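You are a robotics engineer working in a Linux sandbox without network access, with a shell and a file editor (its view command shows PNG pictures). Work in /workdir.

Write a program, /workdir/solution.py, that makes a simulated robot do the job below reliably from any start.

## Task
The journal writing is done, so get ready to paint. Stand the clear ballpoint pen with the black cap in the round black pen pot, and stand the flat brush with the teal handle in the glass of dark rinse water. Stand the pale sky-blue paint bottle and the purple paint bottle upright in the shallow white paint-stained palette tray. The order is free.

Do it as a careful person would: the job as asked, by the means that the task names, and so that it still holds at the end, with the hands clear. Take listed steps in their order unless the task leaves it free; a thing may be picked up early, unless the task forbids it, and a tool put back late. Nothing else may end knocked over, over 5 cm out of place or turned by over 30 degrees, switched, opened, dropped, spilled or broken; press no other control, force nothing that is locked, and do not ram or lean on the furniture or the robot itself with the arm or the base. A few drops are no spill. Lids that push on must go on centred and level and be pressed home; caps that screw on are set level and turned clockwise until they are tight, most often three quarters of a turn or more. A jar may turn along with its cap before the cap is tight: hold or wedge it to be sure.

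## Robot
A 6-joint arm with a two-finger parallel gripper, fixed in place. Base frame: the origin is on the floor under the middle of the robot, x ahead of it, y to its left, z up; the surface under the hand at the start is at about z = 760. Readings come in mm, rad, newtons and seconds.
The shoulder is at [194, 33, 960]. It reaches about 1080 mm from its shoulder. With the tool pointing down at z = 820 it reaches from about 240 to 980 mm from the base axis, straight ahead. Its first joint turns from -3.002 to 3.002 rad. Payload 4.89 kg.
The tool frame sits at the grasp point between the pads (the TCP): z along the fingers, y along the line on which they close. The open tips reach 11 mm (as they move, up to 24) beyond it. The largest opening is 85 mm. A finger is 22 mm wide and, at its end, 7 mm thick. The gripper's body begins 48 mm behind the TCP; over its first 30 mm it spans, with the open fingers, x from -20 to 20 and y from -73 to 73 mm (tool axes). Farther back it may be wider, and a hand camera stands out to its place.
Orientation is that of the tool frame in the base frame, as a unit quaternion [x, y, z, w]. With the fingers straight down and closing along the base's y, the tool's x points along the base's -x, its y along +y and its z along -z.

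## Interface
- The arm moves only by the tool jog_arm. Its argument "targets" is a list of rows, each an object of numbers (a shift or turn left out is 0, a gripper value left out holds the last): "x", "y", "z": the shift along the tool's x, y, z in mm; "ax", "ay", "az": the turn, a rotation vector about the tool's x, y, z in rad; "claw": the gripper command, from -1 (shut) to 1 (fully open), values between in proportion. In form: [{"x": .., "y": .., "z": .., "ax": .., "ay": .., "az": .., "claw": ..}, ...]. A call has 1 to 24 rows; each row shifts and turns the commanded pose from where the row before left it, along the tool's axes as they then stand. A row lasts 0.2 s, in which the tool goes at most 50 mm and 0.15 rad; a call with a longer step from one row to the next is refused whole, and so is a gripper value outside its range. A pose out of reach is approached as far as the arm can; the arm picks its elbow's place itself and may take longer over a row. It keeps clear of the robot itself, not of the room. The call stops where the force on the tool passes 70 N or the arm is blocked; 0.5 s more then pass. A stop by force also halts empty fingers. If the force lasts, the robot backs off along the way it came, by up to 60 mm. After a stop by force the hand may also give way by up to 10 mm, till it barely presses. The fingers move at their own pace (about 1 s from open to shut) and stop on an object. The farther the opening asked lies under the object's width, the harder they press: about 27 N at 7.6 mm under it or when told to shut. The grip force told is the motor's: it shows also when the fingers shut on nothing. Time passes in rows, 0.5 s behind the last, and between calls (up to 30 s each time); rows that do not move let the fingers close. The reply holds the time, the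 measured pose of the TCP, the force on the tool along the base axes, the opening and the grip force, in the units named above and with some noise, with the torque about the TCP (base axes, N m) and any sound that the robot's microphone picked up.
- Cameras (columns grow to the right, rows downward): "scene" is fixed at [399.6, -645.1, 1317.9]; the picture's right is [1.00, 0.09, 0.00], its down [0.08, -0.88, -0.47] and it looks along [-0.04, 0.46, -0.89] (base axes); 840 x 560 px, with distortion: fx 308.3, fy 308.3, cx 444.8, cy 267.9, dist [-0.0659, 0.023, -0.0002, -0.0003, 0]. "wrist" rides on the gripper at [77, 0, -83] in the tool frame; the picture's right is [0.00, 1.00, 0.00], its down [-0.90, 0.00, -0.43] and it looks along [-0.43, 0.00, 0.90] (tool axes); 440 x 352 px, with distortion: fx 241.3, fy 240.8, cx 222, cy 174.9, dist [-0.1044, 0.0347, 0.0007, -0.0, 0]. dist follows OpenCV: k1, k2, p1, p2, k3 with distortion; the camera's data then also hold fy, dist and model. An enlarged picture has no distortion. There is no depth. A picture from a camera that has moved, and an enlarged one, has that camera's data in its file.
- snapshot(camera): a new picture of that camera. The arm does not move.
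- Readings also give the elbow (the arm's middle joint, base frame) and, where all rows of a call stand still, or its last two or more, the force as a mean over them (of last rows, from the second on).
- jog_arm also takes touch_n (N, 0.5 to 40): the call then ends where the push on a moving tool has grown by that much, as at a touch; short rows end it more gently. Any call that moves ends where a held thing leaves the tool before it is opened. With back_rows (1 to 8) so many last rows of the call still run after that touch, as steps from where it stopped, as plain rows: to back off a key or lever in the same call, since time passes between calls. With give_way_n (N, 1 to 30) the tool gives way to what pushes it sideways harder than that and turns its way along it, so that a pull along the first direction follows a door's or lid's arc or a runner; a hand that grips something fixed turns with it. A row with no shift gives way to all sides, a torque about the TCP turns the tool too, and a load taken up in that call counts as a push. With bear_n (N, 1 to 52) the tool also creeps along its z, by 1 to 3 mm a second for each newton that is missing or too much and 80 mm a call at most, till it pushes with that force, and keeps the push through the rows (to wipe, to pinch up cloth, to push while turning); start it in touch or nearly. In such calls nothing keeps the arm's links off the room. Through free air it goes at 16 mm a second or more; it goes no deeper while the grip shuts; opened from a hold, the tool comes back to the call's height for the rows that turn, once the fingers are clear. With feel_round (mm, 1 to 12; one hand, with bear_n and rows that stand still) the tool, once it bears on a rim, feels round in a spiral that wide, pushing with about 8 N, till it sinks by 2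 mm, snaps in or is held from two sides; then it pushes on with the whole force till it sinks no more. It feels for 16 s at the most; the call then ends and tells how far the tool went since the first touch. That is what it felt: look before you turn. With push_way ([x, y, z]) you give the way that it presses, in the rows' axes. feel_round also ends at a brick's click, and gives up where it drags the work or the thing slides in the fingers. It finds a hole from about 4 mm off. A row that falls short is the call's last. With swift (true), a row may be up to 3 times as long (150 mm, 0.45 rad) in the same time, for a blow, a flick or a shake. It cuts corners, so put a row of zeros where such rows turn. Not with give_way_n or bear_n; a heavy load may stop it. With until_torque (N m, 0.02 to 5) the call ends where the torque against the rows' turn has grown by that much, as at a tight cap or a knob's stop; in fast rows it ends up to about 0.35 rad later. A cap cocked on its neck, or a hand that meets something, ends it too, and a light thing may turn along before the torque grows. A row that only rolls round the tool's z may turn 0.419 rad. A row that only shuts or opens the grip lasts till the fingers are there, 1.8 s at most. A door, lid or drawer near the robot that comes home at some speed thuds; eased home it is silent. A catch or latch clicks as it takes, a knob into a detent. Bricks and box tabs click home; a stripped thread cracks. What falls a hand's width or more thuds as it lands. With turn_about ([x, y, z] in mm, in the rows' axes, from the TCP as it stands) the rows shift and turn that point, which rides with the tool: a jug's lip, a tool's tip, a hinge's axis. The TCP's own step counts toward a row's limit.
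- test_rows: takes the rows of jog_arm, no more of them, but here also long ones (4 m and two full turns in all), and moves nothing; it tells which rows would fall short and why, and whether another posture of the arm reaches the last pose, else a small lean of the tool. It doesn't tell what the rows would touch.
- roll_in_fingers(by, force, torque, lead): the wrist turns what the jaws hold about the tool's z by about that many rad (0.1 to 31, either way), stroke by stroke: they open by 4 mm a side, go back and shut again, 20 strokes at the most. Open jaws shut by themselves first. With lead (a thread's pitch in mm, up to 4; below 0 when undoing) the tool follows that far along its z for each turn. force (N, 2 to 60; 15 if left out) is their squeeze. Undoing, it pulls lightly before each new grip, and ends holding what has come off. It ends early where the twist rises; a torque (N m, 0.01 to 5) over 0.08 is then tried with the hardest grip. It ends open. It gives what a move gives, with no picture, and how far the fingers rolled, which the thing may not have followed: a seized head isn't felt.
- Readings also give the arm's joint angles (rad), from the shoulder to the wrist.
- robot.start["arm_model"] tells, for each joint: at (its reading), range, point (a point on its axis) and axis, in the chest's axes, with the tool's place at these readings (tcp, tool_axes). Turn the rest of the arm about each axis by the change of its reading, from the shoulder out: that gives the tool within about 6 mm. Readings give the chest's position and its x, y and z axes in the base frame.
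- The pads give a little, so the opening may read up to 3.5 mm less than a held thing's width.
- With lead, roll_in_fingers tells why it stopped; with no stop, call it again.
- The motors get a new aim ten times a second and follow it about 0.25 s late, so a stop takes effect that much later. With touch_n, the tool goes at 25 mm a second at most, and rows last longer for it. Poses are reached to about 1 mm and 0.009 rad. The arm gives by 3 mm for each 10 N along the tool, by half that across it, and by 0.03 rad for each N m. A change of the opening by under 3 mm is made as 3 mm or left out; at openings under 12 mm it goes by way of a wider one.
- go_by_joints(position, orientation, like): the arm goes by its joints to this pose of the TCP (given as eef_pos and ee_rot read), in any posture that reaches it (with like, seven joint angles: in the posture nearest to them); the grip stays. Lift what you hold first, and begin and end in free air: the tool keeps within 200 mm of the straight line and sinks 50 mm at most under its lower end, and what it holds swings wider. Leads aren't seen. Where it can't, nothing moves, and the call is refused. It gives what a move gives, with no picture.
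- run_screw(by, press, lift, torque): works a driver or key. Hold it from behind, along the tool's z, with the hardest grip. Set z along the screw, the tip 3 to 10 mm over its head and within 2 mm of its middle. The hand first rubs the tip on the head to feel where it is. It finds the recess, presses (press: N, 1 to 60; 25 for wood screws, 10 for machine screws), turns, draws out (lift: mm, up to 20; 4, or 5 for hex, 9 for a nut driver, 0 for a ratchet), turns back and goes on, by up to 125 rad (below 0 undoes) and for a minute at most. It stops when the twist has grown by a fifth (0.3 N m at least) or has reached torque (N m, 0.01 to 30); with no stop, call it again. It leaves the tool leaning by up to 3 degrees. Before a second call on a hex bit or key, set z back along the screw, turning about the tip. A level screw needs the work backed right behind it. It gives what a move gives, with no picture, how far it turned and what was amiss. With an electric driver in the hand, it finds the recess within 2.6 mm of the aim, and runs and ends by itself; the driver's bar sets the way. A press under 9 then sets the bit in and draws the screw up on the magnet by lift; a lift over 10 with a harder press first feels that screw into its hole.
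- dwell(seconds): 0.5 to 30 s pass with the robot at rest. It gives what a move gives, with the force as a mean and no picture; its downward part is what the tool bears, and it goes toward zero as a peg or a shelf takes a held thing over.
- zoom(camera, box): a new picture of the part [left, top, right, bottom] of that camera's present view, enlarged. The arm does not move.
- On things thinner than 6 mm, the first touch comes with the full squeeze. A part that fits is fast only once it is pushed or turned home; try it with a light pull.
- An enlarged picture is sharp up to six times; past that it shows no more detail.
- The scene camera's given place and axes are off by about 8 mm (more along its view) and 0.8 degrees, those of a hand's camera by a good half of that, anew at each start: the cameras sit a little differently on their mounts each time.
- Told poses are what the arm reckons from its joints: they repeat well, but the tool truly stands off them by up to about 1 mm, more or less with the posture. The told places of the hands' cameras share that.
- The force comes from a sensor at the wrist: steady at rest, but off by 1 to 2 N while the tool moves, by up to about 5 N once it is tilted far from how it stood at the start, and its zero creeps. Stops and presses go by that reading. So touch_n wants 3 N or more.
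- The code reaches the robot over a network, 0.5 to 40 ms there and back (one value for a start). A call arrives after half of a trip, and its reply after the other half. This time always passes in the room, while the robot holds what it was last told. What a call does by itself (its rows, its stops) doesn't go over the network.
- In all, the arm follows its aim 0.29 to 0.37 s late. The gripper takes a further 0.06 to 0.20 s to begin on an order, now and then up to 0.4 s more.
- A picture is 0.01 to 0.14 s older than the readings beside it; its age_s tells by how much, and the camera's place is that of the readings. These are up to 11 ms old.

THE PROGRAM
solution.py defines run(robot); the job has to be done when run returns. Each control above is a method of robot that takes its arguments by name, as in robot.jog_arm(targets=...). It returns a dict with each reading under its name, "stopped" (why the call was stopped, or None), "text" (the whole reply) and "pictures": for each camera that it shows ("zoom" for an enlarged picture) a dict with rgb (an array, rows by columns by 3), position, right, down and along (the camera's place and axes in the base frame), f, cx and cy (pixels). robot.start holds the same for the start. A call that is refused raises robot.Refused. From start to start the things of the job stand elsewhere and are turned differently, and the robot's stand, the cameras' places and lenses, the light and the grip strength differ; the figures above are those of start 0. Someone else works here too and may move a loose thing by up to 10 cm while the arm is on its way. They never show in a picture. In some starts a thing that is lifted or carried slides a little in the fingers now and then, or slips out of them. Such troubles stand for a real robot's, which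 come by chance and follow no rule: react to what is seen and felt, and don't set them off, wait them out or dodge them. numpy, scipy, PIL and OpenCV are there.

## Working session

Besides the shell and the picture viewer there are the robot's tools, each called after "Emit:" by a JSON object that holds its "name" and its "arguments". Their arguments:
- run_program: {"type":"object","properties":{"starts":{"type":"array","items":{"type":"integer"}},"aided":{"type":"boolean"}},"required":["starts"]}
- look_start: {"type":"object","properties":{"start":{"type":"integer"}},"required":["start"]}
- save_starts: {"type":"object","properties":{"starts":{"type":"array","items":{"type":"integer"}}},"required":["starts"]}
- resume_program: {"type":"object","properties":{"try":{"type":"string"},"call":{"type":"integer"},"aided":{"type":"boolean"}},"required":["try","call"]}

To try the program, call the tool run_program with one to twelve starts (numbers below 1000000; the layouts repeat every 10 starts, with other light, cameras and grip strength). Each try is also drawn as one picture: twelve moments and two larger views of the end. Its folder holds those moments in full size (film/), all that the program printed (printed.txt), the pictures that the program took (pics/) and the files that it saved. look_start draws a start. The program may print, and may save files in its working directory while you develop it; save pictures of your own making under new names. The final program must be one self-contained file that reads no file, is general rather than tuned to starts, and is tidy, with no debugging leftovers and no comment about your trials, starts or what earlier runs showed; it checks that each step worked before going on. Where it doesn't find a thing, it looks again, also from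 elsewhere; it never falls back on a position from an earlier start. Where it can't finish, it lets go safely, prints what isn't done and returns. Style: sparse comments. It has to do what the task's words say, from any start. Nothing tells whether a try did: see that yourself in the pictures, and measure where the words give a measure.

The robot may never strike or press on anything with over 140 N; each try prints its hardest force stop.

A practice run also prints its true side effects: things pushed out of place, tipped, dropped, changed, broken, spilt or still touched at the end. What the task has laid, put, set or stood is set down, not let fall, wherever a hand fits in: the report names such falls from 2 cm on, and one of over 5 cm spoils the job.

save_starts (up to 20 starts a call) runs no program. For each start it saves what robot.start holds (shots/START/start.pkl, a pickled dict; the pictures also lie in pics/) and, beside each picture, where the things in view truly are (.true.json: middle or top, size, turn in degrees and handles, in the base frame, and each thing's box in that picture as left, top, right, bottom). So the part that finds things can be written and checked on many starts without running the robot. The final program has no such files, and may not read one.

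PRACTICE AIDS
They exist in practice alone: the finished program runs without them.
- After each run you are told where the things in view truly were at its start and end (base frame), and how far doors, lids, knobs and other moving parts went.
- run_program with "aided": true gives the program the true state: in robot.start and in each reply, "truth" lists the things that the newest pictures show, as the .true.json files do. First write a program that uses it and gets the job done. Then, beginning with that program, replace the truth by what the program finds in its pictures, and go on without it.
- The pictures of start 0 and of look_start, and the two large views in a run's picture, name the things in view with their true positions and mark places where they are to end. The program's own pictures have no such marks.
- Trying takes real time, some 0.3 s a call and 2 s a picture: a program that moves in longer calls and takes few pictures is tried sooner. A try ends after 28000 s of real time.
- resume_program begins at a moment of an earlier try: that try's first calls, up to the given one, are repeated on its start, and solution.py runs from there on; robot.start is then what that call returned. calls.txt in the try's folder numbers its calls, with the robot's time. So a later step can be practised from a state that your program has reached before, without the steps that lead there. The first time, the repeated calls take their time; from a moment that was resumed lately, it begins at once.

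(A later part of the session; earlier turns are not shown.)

Emit:
{"name": "run_program", "arguments": {"starts": [220,221,222,223,225,226], "aided": true}}

```text
start 220: the program ran to its end; ended at 392 s after 320 calls; force stops 0; side effects: none; picture: runs/021_start220/film.png
truly, at the start (base frame, mm): ballpoint pen middle [363.0, -661.0, 768.0], turned -175.0 degrees; pen pot middle [161.0, -467.0, 809.0], turned -179.0 degrees; flat brush middle [14.0, -586.0, 765.0], turned 49.0 degrees; rinse glass middle [424.0, -341.0, 800.0], turned 29.0 degrees; paint bottle middle [867.0, -438.0, 807.0], turned 37.0 degrees; palette tray top [606.0, -57.0, 764.0], turned -112.0 degrees; paint bottle middle [869.0, -473.0, 807.0], turned -73.0 degrees
truly, at the end (base frame, mm): ballpoint pen middle [156.0, -471.0, 823.0], turned -114.0 degrees; pen pot middle [161.0, -467.0, 809.0], turned -179.0 degrees; flat brush middle [449.0, -322.0, 844.0], turned -142.0 degrees; rinse glass middle [423.0, -341.0, 800.0], turned 29.0 degrees; paint bottle middle [622.0, -23.0, 808.0], turned 120.0 degrees; paint bottle middle [590.0, -96.0, 808.0], turned 80.0 degrees; pen cap middle [128.0, -499.0, 879.0], turned -114.0 degrees; paint towel middle [333.0, -798.0, 774.0], its own corners [[364.0, -690.0, 766.0], [353.0, -693.0, 772.0], [343.0, -685.0, 776.0], [368.0, -695.0, 783.0]], 27% lying open; kraft art board middle [125.0, -839.0, 761.0], turned -42.0 degrees
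truly, parts that move: journal front pages turns from 0 (shut) to 183 (open) degrees: 180.8 at the start, 180.8 to 180.8 on the way, 180.8 at the end; blue paint flip lid turns from 0 (shut) to 150 (open) degrees: -0 at the start, -0 to 0.2 on the way, -0 at the end; pink clip jaw turns from 0 (shut) to 34 (open) degrees: 11.9 at the start, 11.9 to 11.9 on the way, 11.9 at the end; pink paint flip lid turns from 0 (shut) to 150 (open) degrees: -0 at the start, -0 to -0 on the way, -0 at the end; purple paint flip lid turns from 0 (shut) to 150 (open) degrees: -0 at the start, -0 to -0 on the way, -0 at the end; written journal page turns from 0 (shut) to 181 (open) degrees: -0 at the start, -0 to -0 on the way, -0 at the end; stamp case lid turns from 0 (shut) to 175 (open) degrees: -0 at the start, -0 to -0 on the way, -0 at the end; blank journal page turns from 0 (shut) to 181 (open) degrees: -0 at the start, -0 to -0 on the way, -0 at the end
the purple slipped out of the fingers; looking for it
the brush has shifted in the fingers
Done: the pen, the brush and both bottles are in their places.

start 221: the program ran to its end; ended at 379 s after 277 calls; force stops 0; side effects: none; picture: runs/021_start221/film.png
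truly, at the start (base frame, mm): ballpoint pen middle [327.0, -696.0, 768.0], turned -175.0 degrees; pen pot middle [45.0, -702.0, 809.0], turned -79.0 degrees; flat brush middle [148.0, -469.0, 765.0], turned -25.0 degrees; rinse glass middle [385.0, -358.0, 800.0], turned -10.0 degrees; paint bottle middle [832.0, -474.0, 807.0], turned 37.0 degrees; palette tray top [574.0, -59.0, 764.0], turned 139.0 degrees; paint bottle middle [833.0, -508.0, 807.0], turned -73.0 degrees; palette tray middle [574.0, -59.0, 769.0], turned 139.0 degrees; pebble picture offcut middle [683.0, -237.0, 764.0], its own corners [[678.0, -216.0, 764.0], [665.0, -225.0, 764.0], [687.0, -258.0, 763.0], [700.0, -249.0, 764.0]], 100% lying open
truly, at the end (base frame, mm): ballpoint pen middle [41.0, -697.0, 823.0], turned 168.0 degrees; pen pot middle [45.0, -702.0, 809.0], turned -79.0 degrees; flat brush middle [371.0, -388.0, 845.0], turned 72.0 degrees; rinse glass middle [385.0, -358.0, 800.0], turned -10.0 degrees; paint bottle middle [602.0, -81.0, 808.0], turned 138.0 degrees; palette tray top [574.0, -59.0, 764.0], turned 139.0 degrees; paint bottle middle [544.0, -33.0, 808.0], turned -14.0 degrees; pen cap middle [8.0, -675.0, 879.0], turned 168.0 degrees; kraft art board middle [90.0, -875.0, 761.0], turned -42.0 degrees; paint towel middle [298.0, -834.0, 774.0], its own corners [[329.0, -726.0, 766.0], [318.0, -728.0, 772.0], [307.0, -720.0, 776.0], [332.0, -731.0, 783.0]], 27% lying open; wooden stamp middle [-10.0, -1008.0, 773.0], turned -138.0 degrees
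truly, parts that move: journal front pages turns from 0 (shut) to 183 (open) degrees: 180.8 at the start, 180.8 to 180.8 on the way, 180.8 at the end; blue paint flip lid turns from 0 (shut) to 150 (open) degrees: -0 at the start, -0 to 0.1 on the way, -0 at the end; pink paint flip lid turns from 0 (shut) to 150 (open) degrees: -0 at the start, -0 to -0 on the way, -0 at the end; pink clip jaw turns from 0 (shut) to 34 (open) degrees: 11.9 at the start, 11.9 to 11.9 on the way, 11.9 at the end; purple paint flip lid turns from 0 (shut) to 150 (open) degrees: -0 at the start, -0 to 0.6 on the way, 0 at the end; written journal page turns from 0 (shut) to 181 (open) degrees: -0 at the start, -0 to -0 on the way, -0 at the end; stamp case lid turns from 0 (shut) to 175 (open) degrees: -0 at the start, -0 to -0 on the way, -0 at the end
the blue slipped out of the fingers; looking for it
the purple slipped out of the fingers; looking for it
the pen has shifted in the fingers
Done: the pen, the brush and both bottles are in their places.

start 222: the program ran to its end; ended at 375 s after 275 calls; force stops 0; side effects: none; picture: runs/021_start222/film.png
truly, at the start (base frame, mm): ballpoint pen middle [724.0, -261.0, 768.0], turned -130.0 degrees; pen pot middle [455.0, -536.0, 809.0], turned 73.0 degrees; flat brush middle [494.0, -277.0, 765.0], turned -174.0 degrees; rinse glass middle [417.0, -156.0, 800.0], turned 93.0 degrees; paint bottle middle [923.0, 253.0, 807.0], turned 82.0 degrees; palette tray top [449.0, 186.0, 764.0], turned -106.0 degrees; paint bottle middle [949.0, 230.0, 807.0], turned -28.0 degrees
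truly, at the end (base frame, mm): ballpoint pen middle [449.0, -536.0, 823.0], turned 158.0 degrees; pen pot middle [455.0, -536.0, 809.0], turned 73.0 degrees; flat brush middle [441.0, -135.0, 844.0], turned -138.0 degrees; rinse glass middle [417.0, -156.0, 800.0], turned 93.0 degrees; paint bottle middle [439.0, 150.0, 808.0], turned 153.0 degrees; paint bottle middle [457.0, 223.0, 808.0], turned 55.0 degrees; pen cap middle [409.0, -541.0, 878.0], turned 158.0 degrees; kraft art board middle [682.0, -555.0, 761.0], turned 3.0 degrees; wooden stamp middle [705.0, -720.0, 773.0], turned -93.0 degrees; wooden stamp middle [780.0, -720.0, 773.0], turned -86.0 degrees; paint towel middle [800.0, -379.0, 774.0], its own corners [[745.0, -281.0, 766.0], [740.0, -290.0, 772.0], [727.0, -292.0, 776.0], [752.0, -282.0, 783.0]], 27% lying open
truly, parts that move: journal front pages turns from 0 (shut) to 183 (open) degrees: 180.8 at the start, 180.8 to 180.8 on the way, 180.8 at the end; blue paint flip lid turns from 0 (shut) to 150 (open) degrees: -0 at the start, -0 to 0.6 on the way, -0 at the end; purple paint flip lid turns from 0 (shut) to 150 (open) degrees: -0 at the start, -0 to 0.3 on the way, -0 at the end; pink paint flip lid turns from 0 (shut) to 150 (open) degrees: -0 at the start, -0 to -0 on the way, -0 at the end; pink clip jaw turns from 0 (shut) to 34 (open) degrees: 11.9 at the start, 11.9 to 11.9 on the way, 11.9 at the end; written journal page turns from 0 (shut) to 181 (open) degrees: -0 at the start, -0 to -0 on the way, -0 at the end; stamp case lid turns from 0 (shut) to 175 (open) degrees: -0 at the start, -0 to -0 on the way, -0 at the end; blank journal page turns from 0 (shut) to 181 (open) degrees: -0 at the start, -0 to -0 on the way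, -0 at the end
the purple slipped out of the fingers; looking for it
Done: the pen, the brush and both bottles are in their places.

start 223: the program ran to its end; ended at 347 s after 280 calls; force stops 0; side effects: none; picture: runs/021_start223/film.png
truly, at the start (base frame, mm): ballpoint pen middle [674.0, -311.0, 768.0], turned -130.0 degrees; pen pot middle [538.0, -468.0, 811.0], turned 95.0 degrees; flat brush middle [337.0, -472.0, 765.0], turned 104.0 degrees; rinse glass middle [511.0, -118.0, 800.0], turned 75.0 degrees; paint bottle middle [873.0, 203.0, 807.0], turned 82.0 degrees; palette tray top [382.0, 81.0, 764.0], turned 80.0 degrees; paint bottle middle [898.0, 180.0, 807.0], turned -28.0 degrees; pen cap middle [631.0, -365.0, 769.0], turned -130.0 degrees
truly, at the end (base frame, mm): ballpoint pen middle [530.0, -465.0, 824.0], turned -94.0 degrees; pen pot middle [538.0, -468.0, 811.0], turned 95.0 degrees; flat brush middle [524.0, -89.0, 845.0], turned -116.0 degrees; rinse glass middle [511.0, -118.0, 800.0], turned 75.0 degrees; paint bottle middle [389.0, 119.0, 808.0], turned 56.0 degrees; paint bottle middle [376.0, 44.0, 808.0], turned -88.0 degrees; pen cap middle [490.0, -476.0, 878.0], turned -94.0 degrees; kraft art board middle [632.0, -605.0, 761.0], turned 3.0 degrees; paint towel middle [750.0, -429.0, 774.0], its own corners [[696.0, -331.0, 766.0], [690.0, -340.0, 772.0], [677.0, -342.0, 776.0], [702.0, -332.0, 783.0]], 27% lying open; wooden stamp middle [655.0, -770.0, 773.0], turned -93.0 degrees; wooden stamp middle [730.0, -770.0, 773.0], turned -86.0 degrees; heat tool switch middle [898.0, -638.0, 812.0], slid to 0.0 (shut 0.0, open 12.0); heat tool middle [875.0, -650.0, 784.0], turned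 -152.0 degrees
truly, parts that move: journal front pages turns from 0 (shut) to 183 (open) degrees: 180.8 at the start, 180.8 to 180.8 on the way, 180.8 at the end; pink clip jaw turns from 0 (shut) to 34 (open) degrees: 11.9 at the start, 11.9 to 11.9 on the way, 11.9 at the end; blue paint flip lid turns from 0 (shut) to 150 (open) degrees: -0 at the start, -0 to 0.4 on the way, -0 at the end; purple paint flip lid turns from 0 (shut) to 150 (open) degrees: -0 at the start, -0 to 0.1 on the way, 0 at the end; pink paint flip lid turns from 0 (shut) to 150 (open) degrees: -0 at the start, -0 to -0 on the way, -0 at the end; written journal page turns from 0 (shut) to 181 (open) degrees: -0 at the start, -0 to -0 on the way, -0 at the end; blank journal page turns from 0 (shut) to 181 (open) degrees: -0 at the start, -0 to -0 on the way, -0 at the end; stamp case lid turns from 0 (shut) to 175 (open) degrees: -0 at the start, -0 to -0 on the way, -0 at the end
the purple slipped out of the fingers; looking for it
Done: the pen, the brush and both bottles are in their places.

start 225: the program ran to its end; ended at 353 s after 275 calls; force stops 0; side effects: none; picture: runs/021_start225/film.png
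truly, at the start (base frame, mm): ballpoint pen middle [674.0, -211.0, 768.0], turned -130.0 degrees; pen pot middle [368.0, -457.0, 809.0], turned 174.0 degrees; flat brush middle [391.0, -219.0, 765.0], turned -127.0 degrees; rinse glass middle [490.0, 86.0, 800.0], turned -87.0 degrees; paint bottle middle [873.0, 303.0, 807.0], turned 82.0 degrees; palette tray top [434.0, 318.0, 764.0], turned -82.0 degrees; paint bottle middle [898.0, 280.0, 807.0], turned -28.0 degrees; palette tray middle [434.0, 318.0, 769.0], turned -82.0 degrees
truly, at the end (base frame, mm): ballpoint pen middle [362.0, -455.0, 822.0], turned 164.0 degrees; pen pot middle [368.0, -457.0, 809.0], turned 174.0 degrees; flat brush middle [493.0, 118.0, 844.0], turned -96.0 degrees; rinse glass middle [490.0, 86.0, 800.0], turned -87.0 degrees; paint bottle middle [440.0, 281.0, 808.0], turned 40.0 degrees; palette tray top [434.0, 318.0, 764.0], turned -82.0 degrees; paint bottle middle [429.0, 355.0, 808.0], turned 111.0 degrees; pen cap middle [322.0, -453.0, 878.0], turned 164.0 degrees; kraft art board middle [632.0, -505.0, 761.0], turned 3.0 degrees; wooden stamp middle [655.0, -670.0, 773.0], turned -93.0 degrees
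truly, parts that move: journal front pages turns from 0 (shut) to 183 (open) degrees: 180.8 at the start, 180.8 to 180.8 on the way, 180.8 at the end; written journal page turns from 0 (shut) to 181 (open) degrees: -0 at the start, -0 to -0 on the way, -0 at the end; blank journal page turns from 0 (shut) to 181 (open) degrees: -0 at the start, -0 to -0 on the way, -0 at the end; blue paint flip lid turns from 0 (shut) to 150 (open) degrees: -0 at the start, -0 to 0.2 on the way, -0 at the end; pink paint flip lid turns from 0 (shut) to 150 (open) degrees: -0 at the start, -0 to -0 on the way, -0 at the end; purple paint flip lid turns from 0 (shut) to 150 (open) degrees: -0 at the start, -0 to 0.3 on the way, -0 at the end; pink clip jaw turns from 0 (shut) to 34 (open) degrees: 11.9 at the start, 11.9 to 11.9 on the way, 11.9 at the end; stamp case lid turns from 0 (shut) to 175 (open) degrees: -0 at the start, -0 to -0 on the way, -0 at the end
the purple slipped out of the fingers; looking for it
Done: the pen, the brush and both bottles are in their places.

start 226: the program ran to its end; ended at 426 s after 442 calls; force stops 0; side effects: blue paint tipped; blue paint was dropped, not set down; paint bottle was let fall 16 cm into its place; picture: runs/021_start226/film.png
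truly, at the start (base frame, mm): ballpoint pen middle [674.0, -261.0, 768.0], turned -130.0 degrees; pen pot middle [439.0, -506.0, 809.0], turned 111.0 degrees; flat brush middle [559.0, -395.0, 765.0], turned 92.0 degrees; rinse glass middle [540.0, -70.0, 800.0], turned 61.0 degrees; paint bottle middle [873.0, 253.0, 807.0], turned 82.0 degrees; palette tray top [382.0, -22.0, 764.0], turned -86.0 degrees; paint bottle middle [899.0, 230.0, 807.0], turned -28.0 degrees; palette tray middle [382.0, -22.0, 769.0], turned -86.0 degrees; journal front pages middle [747.0, -21.0, 771.0], turned to 180.8 degrees (shut 0.0, open 183.0); pen cap middle [631.0, -315.0, 769.0], turned -130.0 degrees
truly, at the end (base frame, mm): ballpoint pen middle [433.0, -504.0, 823.0], turned -170.0 degrees; pen pot middle [439.0, -506.0, 809.0], turned 111.0 degrees; flat brush middle [552.0, -100.0, 844.0], turned 113.0 degrees; rinse glass middle [540.0, -70.0, 800.0], turned 61.0 degrees; paint bottle middle [376.0, -8.0, 781.0], turned 98.0 degrees; paint bottle middle [386.0, -81.0, 808.0], turned -94.0 degrees; pen cap middle [393.0, -509.0, 879.0], turned -170.0 degrees; kraft art board middle [632.0, -555.0, 761.0], turned 3.0 degrees; wooden stamp middle [655.0, -720.0, 773.0], turned -93.0 degrees; paint towel middle [750.0, -379.0, 774.0], its own corners [[695.0, -281.0, 766.0], [690.0, -290.0, 772.0], [677.0, -292.0, 776.0], [702.0, -282.0, 783.0]], 27% lying open; wooden stamp middle [730.0, -720.0, 773.0], turned -86.0 degrees; wooden stamp middle [705.0, -790.0, 773.0], turned -84.0 degrees
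truly, parts that move: journal front pages turns from 0 (shut) to 183 (open) degrees: 180.8 at the start, 180.8 to 180.8 on the way, 180.8 at the end; blue paint flip lid turns from 0 (shut) to 150 (open) degrees: -0 at the start, -0 to 0.1 on the way, 0 at the end; purple paint flip lid turns from 0 (shut) to 150 (open) degrees: -0 at the start, -0 to 0.3 on the way, 0 at the end; pink paint flip lid turns from 0 (shut) to 150 (open) degrees: -0 at the start, -0 to -0 on the way, -0 at the end; pink clip jaw turns from 0 (shut) to 34 (open) degrees: 11.9 at the start, 11.9 to 11.9 on the way, 11.9 at the end; written journal page turns from 0 (shut) to 181 (open) degrees: -0 at the start, -0 to -0 on the way, -0 at the end; stamp case lid turns from 0 (shut) to 175 (open) degrees: -0 at the start, -0 to -0 on the way, -0 at the end; heat tool switch slides from 0 (shut) to 12 (open) mm: 0 at the start, 0 to 0 on the way, 0 at the end
the blue slipped out of the fingers; looking for it
there is no way for the arm
there is no way for the arm
there is no way for the arm
the purple slipped out of the fingers; looking for it
there is no way for the arm
there is no way for the arm
there is no way for the arm
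there is no way for the arm
there is no way for the arm
there is no way for the arm
there is no way for the arm
there is no way for the arm
Not done: the sky-blue bottle is not standing in the tray.
```

```bash
cd /workdir; ls; ls runs | tail -20; cat runs/021_start226/log.txt | cut -c1-220 | tail -60; wc -l dev/*.py
```

```text
data
dev
pics
runs
shots
solution.py
solution_v1.py
start0
016_start206
016_start207
016_start208
016_start209
017_start200
017_start202
017_start205
017_start207
018_start200
019_start200
020_start203
020_start210
020_start211
020_start214
021_start220
021_start221
021_start222
021_start223
021_start225
021_start226
      #95 real 949s 
   examine (blue [378.7, -7.2, 780.0, 188.9, 0.0]) -> (0.96 [378.1, -7.8, 780.0, 188.9, 0.0] _)
   locate (blue) -> ([378.1, -7.8, 780.0, 188.9, 0.0] _)
  !! pick (blue) Trouble('there is no way for the arm')
>> is_home (blue)
      t=398.9 p=[415.8, 21.5, 973.9] a=[52.0, -14.0] w=85.1 F=[-0.8, 0.2, -0.3]  
      #96 real 952s 
   examine (tray [382.0, -21.1, 777.0, 274.3, 0.0]) -> (0.93 [381.9, -21.1, 777.0, 93.8, 0.0] _)
   locate (tray) -> ([381.9, -21.1, 777.0, 93.8, 0.0] _)
      t=400.9 p=[411.4, 35.4, 972.9] a=[52.0, -14.0] w=85.1 F=[-0.6, -0.1, -0.1]  
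      #97 real 955s 
   examine (blue [378.1, -7.8, 780.0, 188.9, 0.0]) -> (0.97 [378.9, -7.9, 780.0, 188.3, 0.0] _)
   locate (blue) -> ([378.9, -7.9, 780.0, 188.3, 0.0] _)
   is_home (blue) -> False
>> pick (blue)
      t=402.8 p=[411.5, 35.2, 974.3] a=[52.0, -14.0] w=85.1 F=[-0.9, 0.0, -0.1]  
      #98 real 959s 
   examine (blue [378.9, -7.9, 780.0, 188.3, 0.0]) -> (0.97 [378.6, -7.7, 780.0, 188.6, 0.0] _)
   locate (blue) -> ([378.6, -7.7, 780.0, 188.6, 0.0] _)
  !! pick (blue) Trouble('there is no way for the arm')
>> is_home (blue)
      t=404.8 p=[414.8, 22.5, 973.1] a=[52.0, -14.0] w=85.1 F=[-0.6, 0.5, -0.4]  
      #99 real 963s 
   examine (tray [381.9, -21.1, 777.0, 93.8, 0.0]) -> (0.92 [382.0, -21.5, 777.0, 274.1, 0.0] _)
   locate (tray) -> ([382.0, -21.5, 777.0, 274.1, 0.0] _)
      t=406.8 p=[412.1, 35.7, 973.2] a=[52.0, -14.0] w=85.1 F=[-0.1, 0.1, -0.2]  
      #100 real 967s 
   examine (blue [378.6, -7.7, 780.0, 188.6, 0.0]) -> (0.98 [378.7, -7.3, 780.0, 189.3, 0.0] _)
   locate (blue) -> ([378.7, -7.3, 780.0, 189.3, 0.0] _)
   is_home (blue) -> False
>> is_home (purple)
      t=408.7 p=[415.1, 21.5, 973.3] a=[52.0, -14.0] w=85.1 F=[-0.6, 0.4, -0.2]  
      #101 real 971s 
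   examine (tray [382.0, -21.5, 777.0, 274.1, 0.0]) -> (0.93 [381.8, -21.5, 777.0, 274.0, 0.0] _)
   locate (tray) -> ([381.8, -21.5, 777.0, 274.0, 0.0] _)
      t=411.1 p=[419.5, -39.5, 973.2] a=[52.0, -14.0] w=85.1 F=[-0.6, 0.6, -0.4]  
      #102 real 975s 
   examine (purple [387.0, -82.4, 851.5, 0.0, 90.0]) -> (1.00 [388.2, -81.5, 851.5, 0.0, 90.0] _)
   locate (purple) -> ([388.2, -81.5, 851.5, 0.0, 90.0] _)
   is_home (purple) -> True
>> is_home (brush)
      t=413.8 p=[562.2, -20.1, 972.9] a=[67.0, -14.0] w=85.1 F=[-0.9, 0.4, -0.2]  
      #103 real 981s 
   examine (glass [540.0, -70.6, 840.0, 0.0, 90.0]) -> (0.88 [540.3, -70.8, 840.0, 0.0, 90.0] _)
   locate (glass) -> ([540.3, -70.8, 840.0, 0.0, 90.0] _)
   leaning 1.0 with last 
      t=417.3 p=[530.8, -75.0, 997.6] a=[22.0, 10.0] w=85.1 F=[-0.2, -0.1, -0.7]  
      #104 real 986s 
   leaning 1.0 with last 1.0
   is_home (brush) -> True
>> is_home (pen)
      t=420.8 p=[489.0, -485.2, 971.6] a=[22.0, -14.0] w=85.1 F=[-0.5, 0.3, -0.2]  
      #105 real 991s 
   examine (pot [440.0, -504.9, 857.0, 0.0, 90.0]) -> (0.95 [439.8, -506.8, 857.0, 0.0, 90.0] _)
   locate (pot) -> ([439.8, -506.8, 857.0, 0.0, 90.0] _)
   leaning 1.0 with last 
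      t=424.4 p=[439.4, -508.9, 997.4] a=[83.0, 10.0] w=85.1 F=[0.0, 0.0, -0.4]  
      #106 real 996s 
   leaning 1.0 with last 1.0
   is_home (pen) -> True
  145 dev/aided.py
  192 dev/arm.py
  145 dev/arm_old.py
   32 dev/build.py
   53 dev/calib.py
  122 dev/collect.py
   17 dev/data.py
   54 dev/devrun.py
   71 dev/ev.py
   18 dev/ev2.py
  189 dev/eyes.py
  310 dev/find.py
   63 dev/harness.py
   44 dev/hold.py
  263 dev/job.py
   63 dev/kin.py
   15 dev/mont.py
   20 dev/p_drop.py
   31 dev/p_held.py
   10 dev/pv.py
   11 dev/pv2.py
   15 dev/rv.py
   24 dev/simple.py
   15 dev/vd.py
   58 dev/view.py
 1980 total
```

```bash
cd /workdir/dev; cat kin.py arm.py
```

```text
import numpy as np
from scipy.spatial.transform import Rotation as Rot

UP = np.array([0.0, 0.0, 1.0])


def unit(v):
    v = np.asarray(v, float)
    return v / np.maximum(np.linalg.norm(v, axis=-1, keepdims=True), 1e-9)


def wrap(a):
    return (a + np.pi) % (2 * np.pi) - np.pi


def heading(a):
    return np.array([np.cos(a), np.sin(a), 0.0])


def tool_axes(yaw, tilt=0.0, roll=0.0):
    """Fingers down, hand camera opposite to yaw; a positive tilt swings the fingers toward yaw."""
    angles = np.stack(np.broadcast_arrays(yaw, np.pi - np.asarray(tilt), roll), -1)
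    return Rot.from_euler('ZYX', angles).as_matrix()


class Chain:
    """Closed-form inverse kinematics, elbow up."""

    def __init__(self, start):
        model = start['arm_model']
        used = [i for i, axis in enumerate(model['axis']) if np.any(axis)]
        pts = np.array(model['point'])[used]
        n = np.array(model['axis'])[used[1]]
        flat = lambda v: np.linalg.norm(v - (v @ n) * n)
        self.base = pts[0] + start['chest position']
        self.limits = np.array(model['range'])[used]
        self.upper, self.fore = flat(pts[2] - pts[1]), flat(pts[3] - pts[2])
        self.offset = (pts[4] - pts[0]) @ n
        self.link = abs((pts[5] - pts[4]) @ np.array(model['axis'])[used[4]])
        self.hand = (np.array(model['tcp']) - pts[4]) @ np.array(model['axis'])[used[5]]

    def solve(self, p, R):
        """Joint angles, the least room to a limit (rad), and points of the wrist, for arrays of poses."""
        tx, tz = R[..., 0], R[..., 2]
        dot = lambda a, b: np.sum(a * b, -1)
        c = p - self.hand * tz - self.base
        rho = np.maximum(np.hypot(c[..., 0], c[..., 1]), 1.0)
        q1 = np.arctan2(c[..., 1], c[..., 0]) - np.arcsin(np.minimum(self.offset / rho, 1))
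        out = np.stack([np.cos(q1), np.sin(q1), 0 * q1], -1)
        n = np.cross(UP, out)
        q5 = np.arccos(np.clip(dot(tz, n), -1, 1))
        pitch = np.arctan2(-dot(tz, out), -tz[..., 2])
        w = out * np.cos(pitch)[..., None] - UP * np.sin(pitch)[..., None]
        knee = c - self.link * w
        r, h = dot(knee, out), knee[..., 2]
        bend = (r * r + h * h - self.upper ** 2 - self.fore ** 2) / (2 * self.upper * self.fore)
        q3 = np.arccos(np.clip(bend, -1, 1))
        q2 = np.arctan2(r, h) - np.arctan2(self.fore * np.sin(q3), self.upper + self.fore * np.cos(q3))
        q6 = np.arctan2(dot(tx, np.cross(w, tz)), -dot(tx, w))
        q = np.stack([q1, q2, q3, q2 + q3 - pitch, q5, q6], -1)
        room = np.minimum(q - self.limits[:, 0], self.limits[:, 1] - q).min(-1)
        room = np.minimum.reduce([room, q3 - 0.25, np.sin(q5) - 0.3, (r - 130) / 300, (rho - self.offset - 70) / 300])
        return q, room, np.stack([c, knee, knee - self.offset * n], -2) + self.base
from kin import *
import itertools
from collections import namedtuple

DESK = 760.0
FULL_OPEN = 85.0
TIP_REACH = 24.0


class Trouble(Exception):
    pass


class Dropped(Trouble):
    pass


# What the hand holds: its lower end and its outline in tool axes, the hand's tilt that stands it, and where it came from.
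Load = namedtuple('Load', 'name end balls least_width tilt origin')


def grid(*axes):
    return np.array(list(itertools.product(*axes)), float).T


def hand_balls(width):
    """The hand as balls: rows of x, y, z and radius in tool axes, the bulky ones last."""
    h = width / 2
    tips = [(x, s * (h + 5), z, 6.5) for x in (-5, 5) for s in (-1, 1) for z in (17, 2)]
    links = [(x, s * y, z, r) for s in (-1, 1) for x, y, z, r in (
        (6, h + 12, -18, 11), (-6, h + 12, -18, 11), (0, 0.6 * h + 30, -45, 17),
        (0, 0.25 * h + 47, -75, 18), (0, 16, -72, 23))]
    rest = [(0, 0, -125, 42), (0, 0, -180, 42), (82, 0, -100, 24), (-44, 0, -100, 24)]
    return np.array(tips + links + rest, float)


def clearance(points, radii, posts):
    """Least gap between balls (..., n, 3) and upright posts given as (x, y, radius, top)."""
    gap = np.full(points.shape[:-1], 1e3)
    for x, y, radius, top in posts:
        side, over = np.hypot(points[..., 0] - x, points[..., 1] - y) - radius, points[..., 2] - top
        gap = np.minimum(gap, np.hypot(np.maximum(side, 0), np.maximum(over, 0)) + np.minimum(np.maximum(side, over), 0))
    return (gap - radii).min(-1)


def placed(balls, p, R):
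    return p[..., None, :] + np.einsum('...ij,kj->...ki', R, balls[:, :3])


def angles_of(R):
    """Yaw, tilt and roll of tool_axes."""
    yaw, pitch, roll = Rot.from_matrix(R @ tool_axes(0.0).T).as_euler('ZYX')
    return np.array([yaw, -pitch, -roll])


def row_between(p0, R0, p1, R1):
    step = np.r_[R0.T @ (p1 - p0), Rot.from_matrix(R0.T @ R1).as_rotvec()]
    return dict(zip(('x', 'y', 'z', 'ax', 'ay', 'az'), step.tolist()))


def line(p0, a0, p1, a1, step=45.0):
    turn = np.linalg.norm(a1 - a0) + 0.3 * min(abs(a1[0] - a0[0]), abs(a1[2] - a0[2]))
    n = int(np.ceil(max(np.linalg.norm(p1 - p0) / step, turn / min(0.14, step / 200), 1)))
    s = np.arange(1, n + 1)[:, None] / n
    return list(zip(p0 + s * (p1 - p0), tool_axes(*(a0 + s * (a1 - a0)).T)))


class Arm:
    def __init__(self, robot):
        self.robot = robot
        self.chain = Chain(robot.start)
        self.reply = robot.start
        self.p, self.R = self.measured()
        self.load = None

    def measured(self):
        return np.array(self.reply['eef_pos'], float), Rot.from_quat(self.reply['ee_rot']).as_matrix()

    @property
    def width(self):
        return self.reply['width']

    def follow(self, poses, width=None, **options):
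        """Runs through the poses, one per row; returns whether it got through them all."""
        for first in range(0, len(poses), 24):
            rows = []
            for p, R in poses[first:first + 24]:
                rows.append(row_between(self.p, self.R, p, R))
                if width is not None:
                    rows[-1]['claw'] = float(np.clip(2 * width / FULL_OPEN - 1, -1, 1))
                self.p, self.R = p, R
            try:
                self.reply = self.robot.jog_arm(targets=rows, **options)
            except self.robot.Refused as refusal:
                self.p, self.R = self.measured()
                raise Trouble(f'a move was refused: {refusal}')
            p, R = self.measured()
            off = np.linalg.norm(p - self.p) > 15 or Rot.from_matrix(R.T @ self.R).magnitude() > 0.06
            stopped = off or self.reply['stopped']
            if stopped:
                self.p, self.R = p, R
            if self.load and self.width < self.load.least_width:
                name, self.load = self.load.name, None
                raise Dropped(f'the {name} slipped out of the fingers')
            if stopped:
                return False
        return True

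    def shift(self, to, step=25.0, **options):
        a = angles_of(self.R)
        return self.follow(line(self.p, a, np.asarray(to, float), a, step), **options)

    def stay(self, width=None):
        self.follow([(self.p, self.R)], width=width)
        self.p = self.measured()[0]

    def allows(self, poses):
        """Whether the arm can run through the poses in its posture without meeting the robot's body."""
        p, R = map(np.array, zip((self.p, self.R), *poses))
        q, room, _ = self.chain.solve(p, R)
        if room[1:].min() < min(room[0], 0) - 0.02 or np.abs(np.diff(q, axis=0)).max() > 0.6:
            return False
        if np.abs(q[:, 0]).max() < 1.5 and q[:, 1].min() > 0:
            return True
        picks = np.unique(np.linspace(0, len(poses), 25).round().astype(int))
        rows = [row_between(p[i], R[i], p[j], R[j]) for i, j in zip(picks, picks[1:])]
        try:
            return 'would fall short' not in self.robot.test_rows(targets=rows)
        except self.robot.Refused:
            return False

    def easy_reach(self, p):
        out = (p[:3] - self.chain.base) * [1, 1, 0]
        return p[:3] + unit(out) * (np.clip(np.linalg.norm(out), 450, 700) - np.linalg.norm(out))

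    def height_over(self, posts, *axes):
        """The height of the TCP at which the hand passes over everything, and so does its load even if it swings."""
        balls = hand_balls(self.width)
        hangs = [(balls[:, 3] - balls[:, :3] @ R[2]).max() for R in axes]
        if self.load:
            hangs.append(np.linalg.norm(self.load.end) + 12)
        return max([DESK + 105] + [post[3] for post in posts]) + 15 + max(hangs)

    def keeps_clear(self, poses, posts):
        balls = np.array([*hand_balls(self.width), *(self.load.balls if self.load else ())])
        gaps = clearance(placed(balls, *map(np.array, zip((self.p, self.R), *poses))), balls[:, 3], posts)
        return gaps.min() > min(gaps[0], gaps[-1], 5) - 1

    def route(self, stops, R, posts):
        """Poses that lead over the posts to the first stop, turning whichever way the wrist allows."""
        p, step = stops[0], 30 if self.load else 45
        a0, a1 = angles_of(self.R), angles_of(R)
        turn = wrap(a1[0] - a0[0])
        onward = [pose for A, B in zip(stops, stops[1:]) for pose in line(A, a1, B, a1)]
        nearby = np.linalg.norm(p - self.p) < 15 and np.abs(wrap(a1 - a0)).max() < 0.1
        height = 0 if nearby else self.height_over(posts, self.R, R, tool_axes(0.0))
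        tops = np.array([(*v[:2], max(v[2], height)) for v in (self.p, p)])
        outward = unit((tops - self.chain.base) * [1, 1, 0])
        frontward = np.cross(outward, UP) * np.tanh(3 * outward[:, 1:2])
        inward = unit([self.easy_reach(top) - top for top in tops])
        # Near the robot's mast and at full stretch the hand can rise and sink only aslant.
        for slant, via in itertools.product((0, 100 * frontward, 70 * inward), ((), (0.25, 0.5, 0.75))):
            top0, top1 = tops + slant
            for way in (turn, turn - np.sign(turn) * 2 * np.pi):
                a1[0] = a0[0] + way
                middle = [(self.easy_reach(top0 + s * (top1 - top0)), np.array([a0[0] + s * way, 0, 0])) for s in via]
                corners = [(self.p, a0), (top0, a0), *middle, (top1, a1), (p, a1)]
                poses = [pose for A, B in zip(corners, corners[1:]) if np.abs(np.r_[A[0] - B[0], A[1] - B[1]]).max() > 1e-3
                         for pose in line(*A, *B, step)] or [(p, R)]
                if self.keeps_clear(poses, posts) and self.allows(poses + onward):
                    return poses
        return None

    def go_best(self, stops, R, cost, posts, width, want=15.0):
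        """Of candidate moves, stops (n, m, 3) at axes R (n, 3, 3), goes to the start of the best; returns its index."""
        axes = np.broadcast_to(R[:, None], stops.shape + (3,))
        q, room, wrist = self.chain.solve(stops, axes)
        balls = hand_balls(width)
        centres = np.concatenate([placed(balls, stops, axes), wrist], -2)
        radii = np.r_[balls[:, 3], [65] * 3]
        gap = np.minimum(clearance(centres, radii, posts), (centres[..., -7:, 2] - radii[-7:]).min(-1) - DESK - 30).min(1)
        room = np.where(np.ptp(q[..., 5], axis=1) > 2, -1, room.min(1))
        strain = 0.1 * np.abs(q[:, 0] - self.chain.solve(self.p, self.R)[0]).max(-1)
        strain += 12 * np.maximum(np.abs(q[..., 0]).max(1) - 1.8, 0) + 3 * np.maximum(-q[..., 1].min(1) - 0.25, 0)
        merit = 3 * np.minimum(gap / want, 1) + 6 * np.minimum(room, 0.3) - strain - cost
        for i in [i for i in np.argsort(-merit) if room[i] > 0.02 and gap[i] > -6][:25]:
            poses = self.route(stops[i], R[i], posts)
            if poses:
                if not self.follow(poses, width=None if self.load else FULL_OPEN):
                    raise Trouble('the arm was stopped on its way')
                return i
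        raise Trouble('there is no way for the arm')
```

```bash
cd /workdir/dev; cat job.py
```

```text
from eyes import *

HOMES = {'blue': 'tray', 'purple': 'tray', 'brush': 'glass', 'pen': 'pot'}
WORDING = {'blue': 'the sky-blue bottle is not standing in the tray', 'purple': 'the purple bottle is not standing in the tray',
           'brush': 'the brush is not standing in the glass', 'pen': 'the pen is not standing in the pot'}
LEAN = np.radians(31)

Shape = namedtuple('Shape', 'length radius widths lean')
BOTTLE = Shape(99, 19, (29, 39), 0)
SHAPES = {'blue': BOTTLE, 'purple': BOTTLE, 'brush': Shape(200, 10, (5.5, 15), LEAN), 'pen': Shape(165, 6, (5.5, 15), LEAN)}

# A stick's tip from its middle, its grips from its tip, its cup's floor and inner radius, and how stick and cup are rated.
Stick = namedtuple('Stick', 'tip grips floor rest rate_leaning rate_cup')
STICKS = {'brush': Stick(100, (120, 112, 130, 142, 154), DESK + 9, 30, rate_leaning_brush,
                         lambda view, poses: rate_flanks(view, poses, 34, range(30, 46, 3))),
          'pen': Stick(72, (131, 124, 138, 145), DESK + 6, 32, rate_leaning_pen,
                       lambda view, poses: rate_flanks(view, poses, 40, range(3, 40, 5)))}


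def make_load(name, end, along, origin):
    length, radius, widths, lean = SHAPES[name]
    balls = [(*(end + s * along), radius) for s in np.arange(radius / 2, length, radius / 2)]
    return Load(name, end, balls, 0.6 * widths[0], np.arctan2(-along[0], -along[2]) - lean, origin)


class Job:
    def __init__(self, robot):
        self.arm = Arm(robot)
        self.eyes = Eyes(robot, self.arm)
        self.undone = list(HOMES)

    def grasps(self, name, pose):
        """Ways to take a thing: stops (above, near, there), tool axes, costs and the opening."""
        if name in PAINTS and upright(pose):
            yaw, tilt = grid(circle(72), np.radians([0, 10, 20, 30, 40]))
            R = tool_axes(yaw, tilt)
            return pose[:3] - 28.5 * UP - column(95, 62, 0) * R[:, None, :, 2], R, np.abs(tilt - 0.2), 52
        u = heading(pose[3])
        if name in PAINTS:
            turn, tilt = grid(np.radians([0, -6, 6, -12, 12]), np.radians([-45, -52]))
            R = tool_axes(pose[3] + turn, tilt)
            there = pose[:3] + 11 * u - 12 * R[..., 2]
            return there[:, None] + column(110, 55, 0) * UP, R, 3 * np.abs(turn) - tilt, 58
        stick = STICKS[name]
        grip, turn, tilt = grid(stick.grips, np.radians([0, -4, 4, -8, 8, -13, 13]), np.radians([0, -10, 10, 20]))
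        R = tool_axes(pose[3] + np.pi + turn, tilt)
        there = pose[:3] + (stick.tip - grip)[:, None] * u - 20 * R[..., 2]
        there[:, 2] = pose[2] - 5 + TIP_REACH * np.cos(tilt) + 11 * np.abs(np.sin(tilt))
        cost = np.abs(grip - stick.grips[0]) / 40 + 3 * np.abs(turn) + 8 * np.abs(tilt)
        return there[:, None] + column(95, 32, 0) * UP, R, cost, 30

    def close_in(self, name):
        """Brings the open fingers just short of the thing, checking that it is still there; returns the grasp point."""
        arm, eyes = self.arm, self.eyes
        for _ in range(4):
            pose, _ = eyes.locate(name)
            stops, R, cost, opening = self.grasps(name, pose)
            i = arm.go_best(stops, R, cost, eyes.posts(without=name), opening, want=7)
            seen = eyes.follow_up(name, 0.5)
            if seen is None:
                continue
            eyes.known[name] = seen
            stops, R = (v[i] for v in self.grasps(name, seen)[:2])
            a0, a1 = angles_of(arm.R), angles_of(R)
            arm.follow(line(arm.p, a0, stops[0], a0 + wrap(a1 - a0)), width=opening)
            if arm.shift(stops[1], 5, touch_n=5) and eyes.follow_up(name, 0.42) is not None:
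                return stops[2]
            arm.shift(stops[0])
        raise Trouble(f'the hand could not get at the {name}')

    def pick(self, name):
        arm = self.arm
        there = self.close_in(name)
        pose, back, opening = self.eyes.known[name], unit(arm.p - there), arm.width
        if upright(pose):
            reached = arm.shift(there, 5, touch_n=5)
            end, along = pose[:3] - 88.5 * UP, UP
        else:
            if arm.shift(there + 14 * UP, 4, touch_n=4):
                arm.shift(there - 12 * UP, 1.5, touch_n=4)
            arm.shift(arm.p + (5 if name in PAINTS else 0.7) * UP)
            reached = arm.p[2] < there[2] + 35
            along, to_end = (heading(pose[3]), 44) if name in PAINTS else (-heading(pose[3]), STICKS[name].tip)
            end = pose[:3] + (arm.p[2] - there[2]) * UP - to_end * along
        if reached:
            arm.stay(0)
        least, most = SHAPES[name].widths
        if not (reached and least < arm.width < most):
            arm.stay(opening)
            arm.shift(arm.p + 70 * back)
            raise Trouble(f'the fingers missed the {name}')
        arm.load = make_load(name, (end - arm.p) @ arm.R * [1, 0, 1], unit(along @ arm.R * [1, 0, 1]), (arm.p, arm.R))
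        arm.shift(arm.p + 60 * UP, 15)

    def release(self, opening):
        arm = self.arm
        arm.load = None
        arm.stay(opening)
        arm.shift(arm.p - 65 * arm.R[:, 2], 20)

    def stand_bottle(self, name, tray, sure):
        arm, eyes, load = self.arm, self.eyes, self.arm.load
        posts = eyes.posts()
        yaw, along, across = grid(circle(36), (-38, 38, -60, 60, 0), (0, -20, 20))
        R = tool_axes(yaw, load.tilt)
        foot = tray[:3] + along[:, None] * heading(tray[3]) + across[:, None] * heading(tray[3] + TURN / 4) - 13 * UP
        there = foot - R @ load.end
        free = clearance(foot[:, None] + 25 * UP, 17.5, [post for post in posts if post[3] > DESK + 25])
        cost = np.abs(np.abs(along) - 38) / 25 + np.abs(across) / 25 + np.maximum(35 - free, 0) / 4
        stops = np.stack([there + 115 * UP, there + 60 * UP, there, there - 65 * R[..., 2]], 1)
        i = arm.go_best(stops, R, cost, posts, 55, want=25)
        arm.shift(there[i] + 28 * UP, 5, touch_n=5)
        if sure or eyes.rate_again('tray', rate_tray) > 0.55:
            touched = not arm.shift(there[i] - 20 * UP, 2.5, touch_n=4)
            if touched and arm.p[2] - there[i, 2] < (30 if sure else 11):
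                eyes.known[name] = np.r_[foot[i] + 88.5 * UP, 0, TURN / 4]
                self.release(55)
                return True
        arm.shift(stops[i, 0])
        return False

    def aim_stick(self, name, cup):
        """Brings the stick's tip over the cup, anew if it has swung in the fingers; returns the hand's way in."""
        arm, eyes = self.arm, self.eyes
        yaw, depth = circle(36), cup[2] - STICKS[name].floor
        for _ in range(4):
            load = arm.load
            R = tool_axes(yaw, load.tilt)
            over = cup[:3] - R @ load.end
            there = over - depth * UP - np.array([heading(a) for a in yaw]) * depth * np.tan(LEAN) / 2
            stops = np.stack([over + 30 * UP, over, there, there - 65 * R[..., 2]], 1)
            i = arm.go_best(stops, R, 0, eyes.posts(), 30)
            end, along = find_hold(eyes.shoot(), name, np.linalg.norm(load.end - 20 * UP))
            if np.linalg.norm(end - load.end) < 13:
                return over[i], there[i]
            print(f'the {name} has shifted in the fingers')
            arm.load = make_load(name, end, along, load.origin)
        raise Trouble(f'the {name} does not stay put in the fingers')

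    def stand_stick(self, name, cup, sure):
        arm, eyes, stick = self.arm, self.eyes, STICKS[name]
        over, there = self.aim_stick(name, cup)
        inside = arm.shift(over - 10 * UP, 5, touch_n=4) and arm.shift(there + 22 * UP, 5, touch_n=4)
        if inside and (sure or eyes.rate_again(HOMES[name], stick.rate_cup) > 0.8):
            if not arm.shift(there - 18 * UP, 1.5, touch_n=3) or sure:
                arm.shift(arm.p + 1.5 * UP)
                pose = np.r_[arm.p + arm.R @ arm.load.end, angles_of(arm.R)[0] + np.pi, LEAN - TURN / 4]
                pose[:3] -= stick.tip * axis_of(pose)
                eyes.leaning[name] = pose
                eyes.known.pop(name)
                self.release(32)
                return True
        arm.shift(over)
        arm.shift(over + 30 * UP)
        return False

    def stand(self, name):
        """Stands the load in its home. A home that was in doubt but is found unmoved is taken as sure."""
        doubted = None
        for _ in range(4):
            home, _ = self.eyes.locate(HOMES[name])
            sure = doubted is not None and apart(doubted, home) < 6
            if (self.stand_stick if name in STICKS else self.stand_bottle)(name, home, sure):
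                return
            doubted = home
        raise Trouble(f'the {name} would not go into the {HOMES[name]}')

    def put_back(self):
        """Sets the load down again where it was taken up."""
        arm = self.arm
        p, R = arm.load.origin
        try:
            arm.go_best((p + column(np.linalg.norm(arm.load.end) + 10, 0) * UP)[None], R[None], 0, self.eyes.posts(), arm.width)
        except Dropped:
            return
        except Trouble:
            p = np.r_[arm.p[:2], DESK]
        arm.shift(p - 15 * UP, 4, touch_n=4)
        self.release(arm.width + 20)

    def leans_in_cup(self, name):
        """Whether two views, one of them from the side, agree on the stick standing on the cup's floor."""
        eyes, stick = self.eyes, STICKS[name]
        cup, view = eyes.locate(HOMES[name])
        x, y, side = grid(range(-40, 41, 4), range(-40, 41, 4), circle(90))
        rim = np.c_[np.cos(side), np.sin(side), 0 * side]
        tip = np.c_[x, y, np.full(len(x), stick.floor - cup[2])]
        fits = (np.hypot(x, y) < stick.rest + 8) & (np.sum(tip * rim, 1) < -20)
        u = unit(tip - stick.rest * rim)[fits]
        poses = np.c_[cup[:3] + tip[fits] - stick.tip * u, np.arctan2(u[:, 1], u[:, 0]), np.arcsin(u[:, 2])]
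        scores = [stick.rate_leaning(view, poses)]
        if scores[0].max() > 0.3 or name in eyes.leaning:
            likely = poses[scores[0].argmax()] if scores[0].max() > 0.5 else eyes.leaning.get(name, poses[scores[0].argmax()])
            for turn in sorted((-TURN / 4, TURN / 4), key=lambda t: abs(wrap(likely[3] + t - angles_of(self.arm.R)[0]))):
                scores.append(stick.rate_leaning(eyes.look_at(cup, likely[3] + turn, 0.45), poses))
                agreed = np.sort(scores, 0)[-2]
                if agreed.max() > 0.45:
                    eyes.leaning[name] = poses[agreed.argmax()]
                    return True
        if eyes.leaning.pop(name, None) is not None:
            eyes.known[name] = np.r_[cup[:2], DESK, 0, 0]
        return False

    def is_home(self, name):
        if name in STICKS:
            return self.leans_in_cup(name)
        tray, _ = self.eyes.locate('tray')
        pose, _ = self.eyes.locate(name)
        along, across = (abs((pose - tray)[:3] @ heading(tray[3] + turn)) for turn in (0, TURN / 4))
        return upright(pose) and along < 96 and across < 46

    def bring_home(self, name):
        """Looks whether the thing is where it belongs and takes it there if not; returns (done, had to be moved)."""
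        arm, moved = self.arm, False
        for attempt in range(5):
            try:
                if self.is_home(name):
                    return True, moved
                if attempt == 4:
                    break
                moved = True
                self.pick(name)
                self.stand(name)
            except Dropped as trouble:
                print(f'{trouble}; looking for it')
                self.eyes.known[name] = np.r_[arm.p[:2], DESK, 0, 0]
            except Trouble as trouble:
                print(trouble)
                if arm.load:
                    self.put_back()
        return False, moved

    def work(self):
        self.eyes.begin()
        for name in ('pot', 'glass'):
            try:
                self.eyes.locate(name)
            except Trouble as trouble:
                print(trouble)
        for _ in range(3):
            results = {name: self.bring_home(name) for name in HOMES}
            self.undone = [name for name, (done, _) in results.items() if not done]
            if not any(moved for _, moved in results.values()):
                break

    def finish(self):
        arm = self.arm
        if arm.load:
            self.put_back()
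        arm.shift(np.r_[arm.p[:2], max(arm.p[2], arm.height_over(self.eyes.posts(), arm.R) + 30)])


def run(robot):
    job = Job(robot)
    for stage in (job.work, job.finish):
        try:
            stage()
        except Trouble as trouble:
            print(trouble)
    for name in job.undone:
        print(f'Not done: {WORDING[name]}.')
    if not job.undone:
        print('Done: the pen, the brush and both bottles are in their places.')
```

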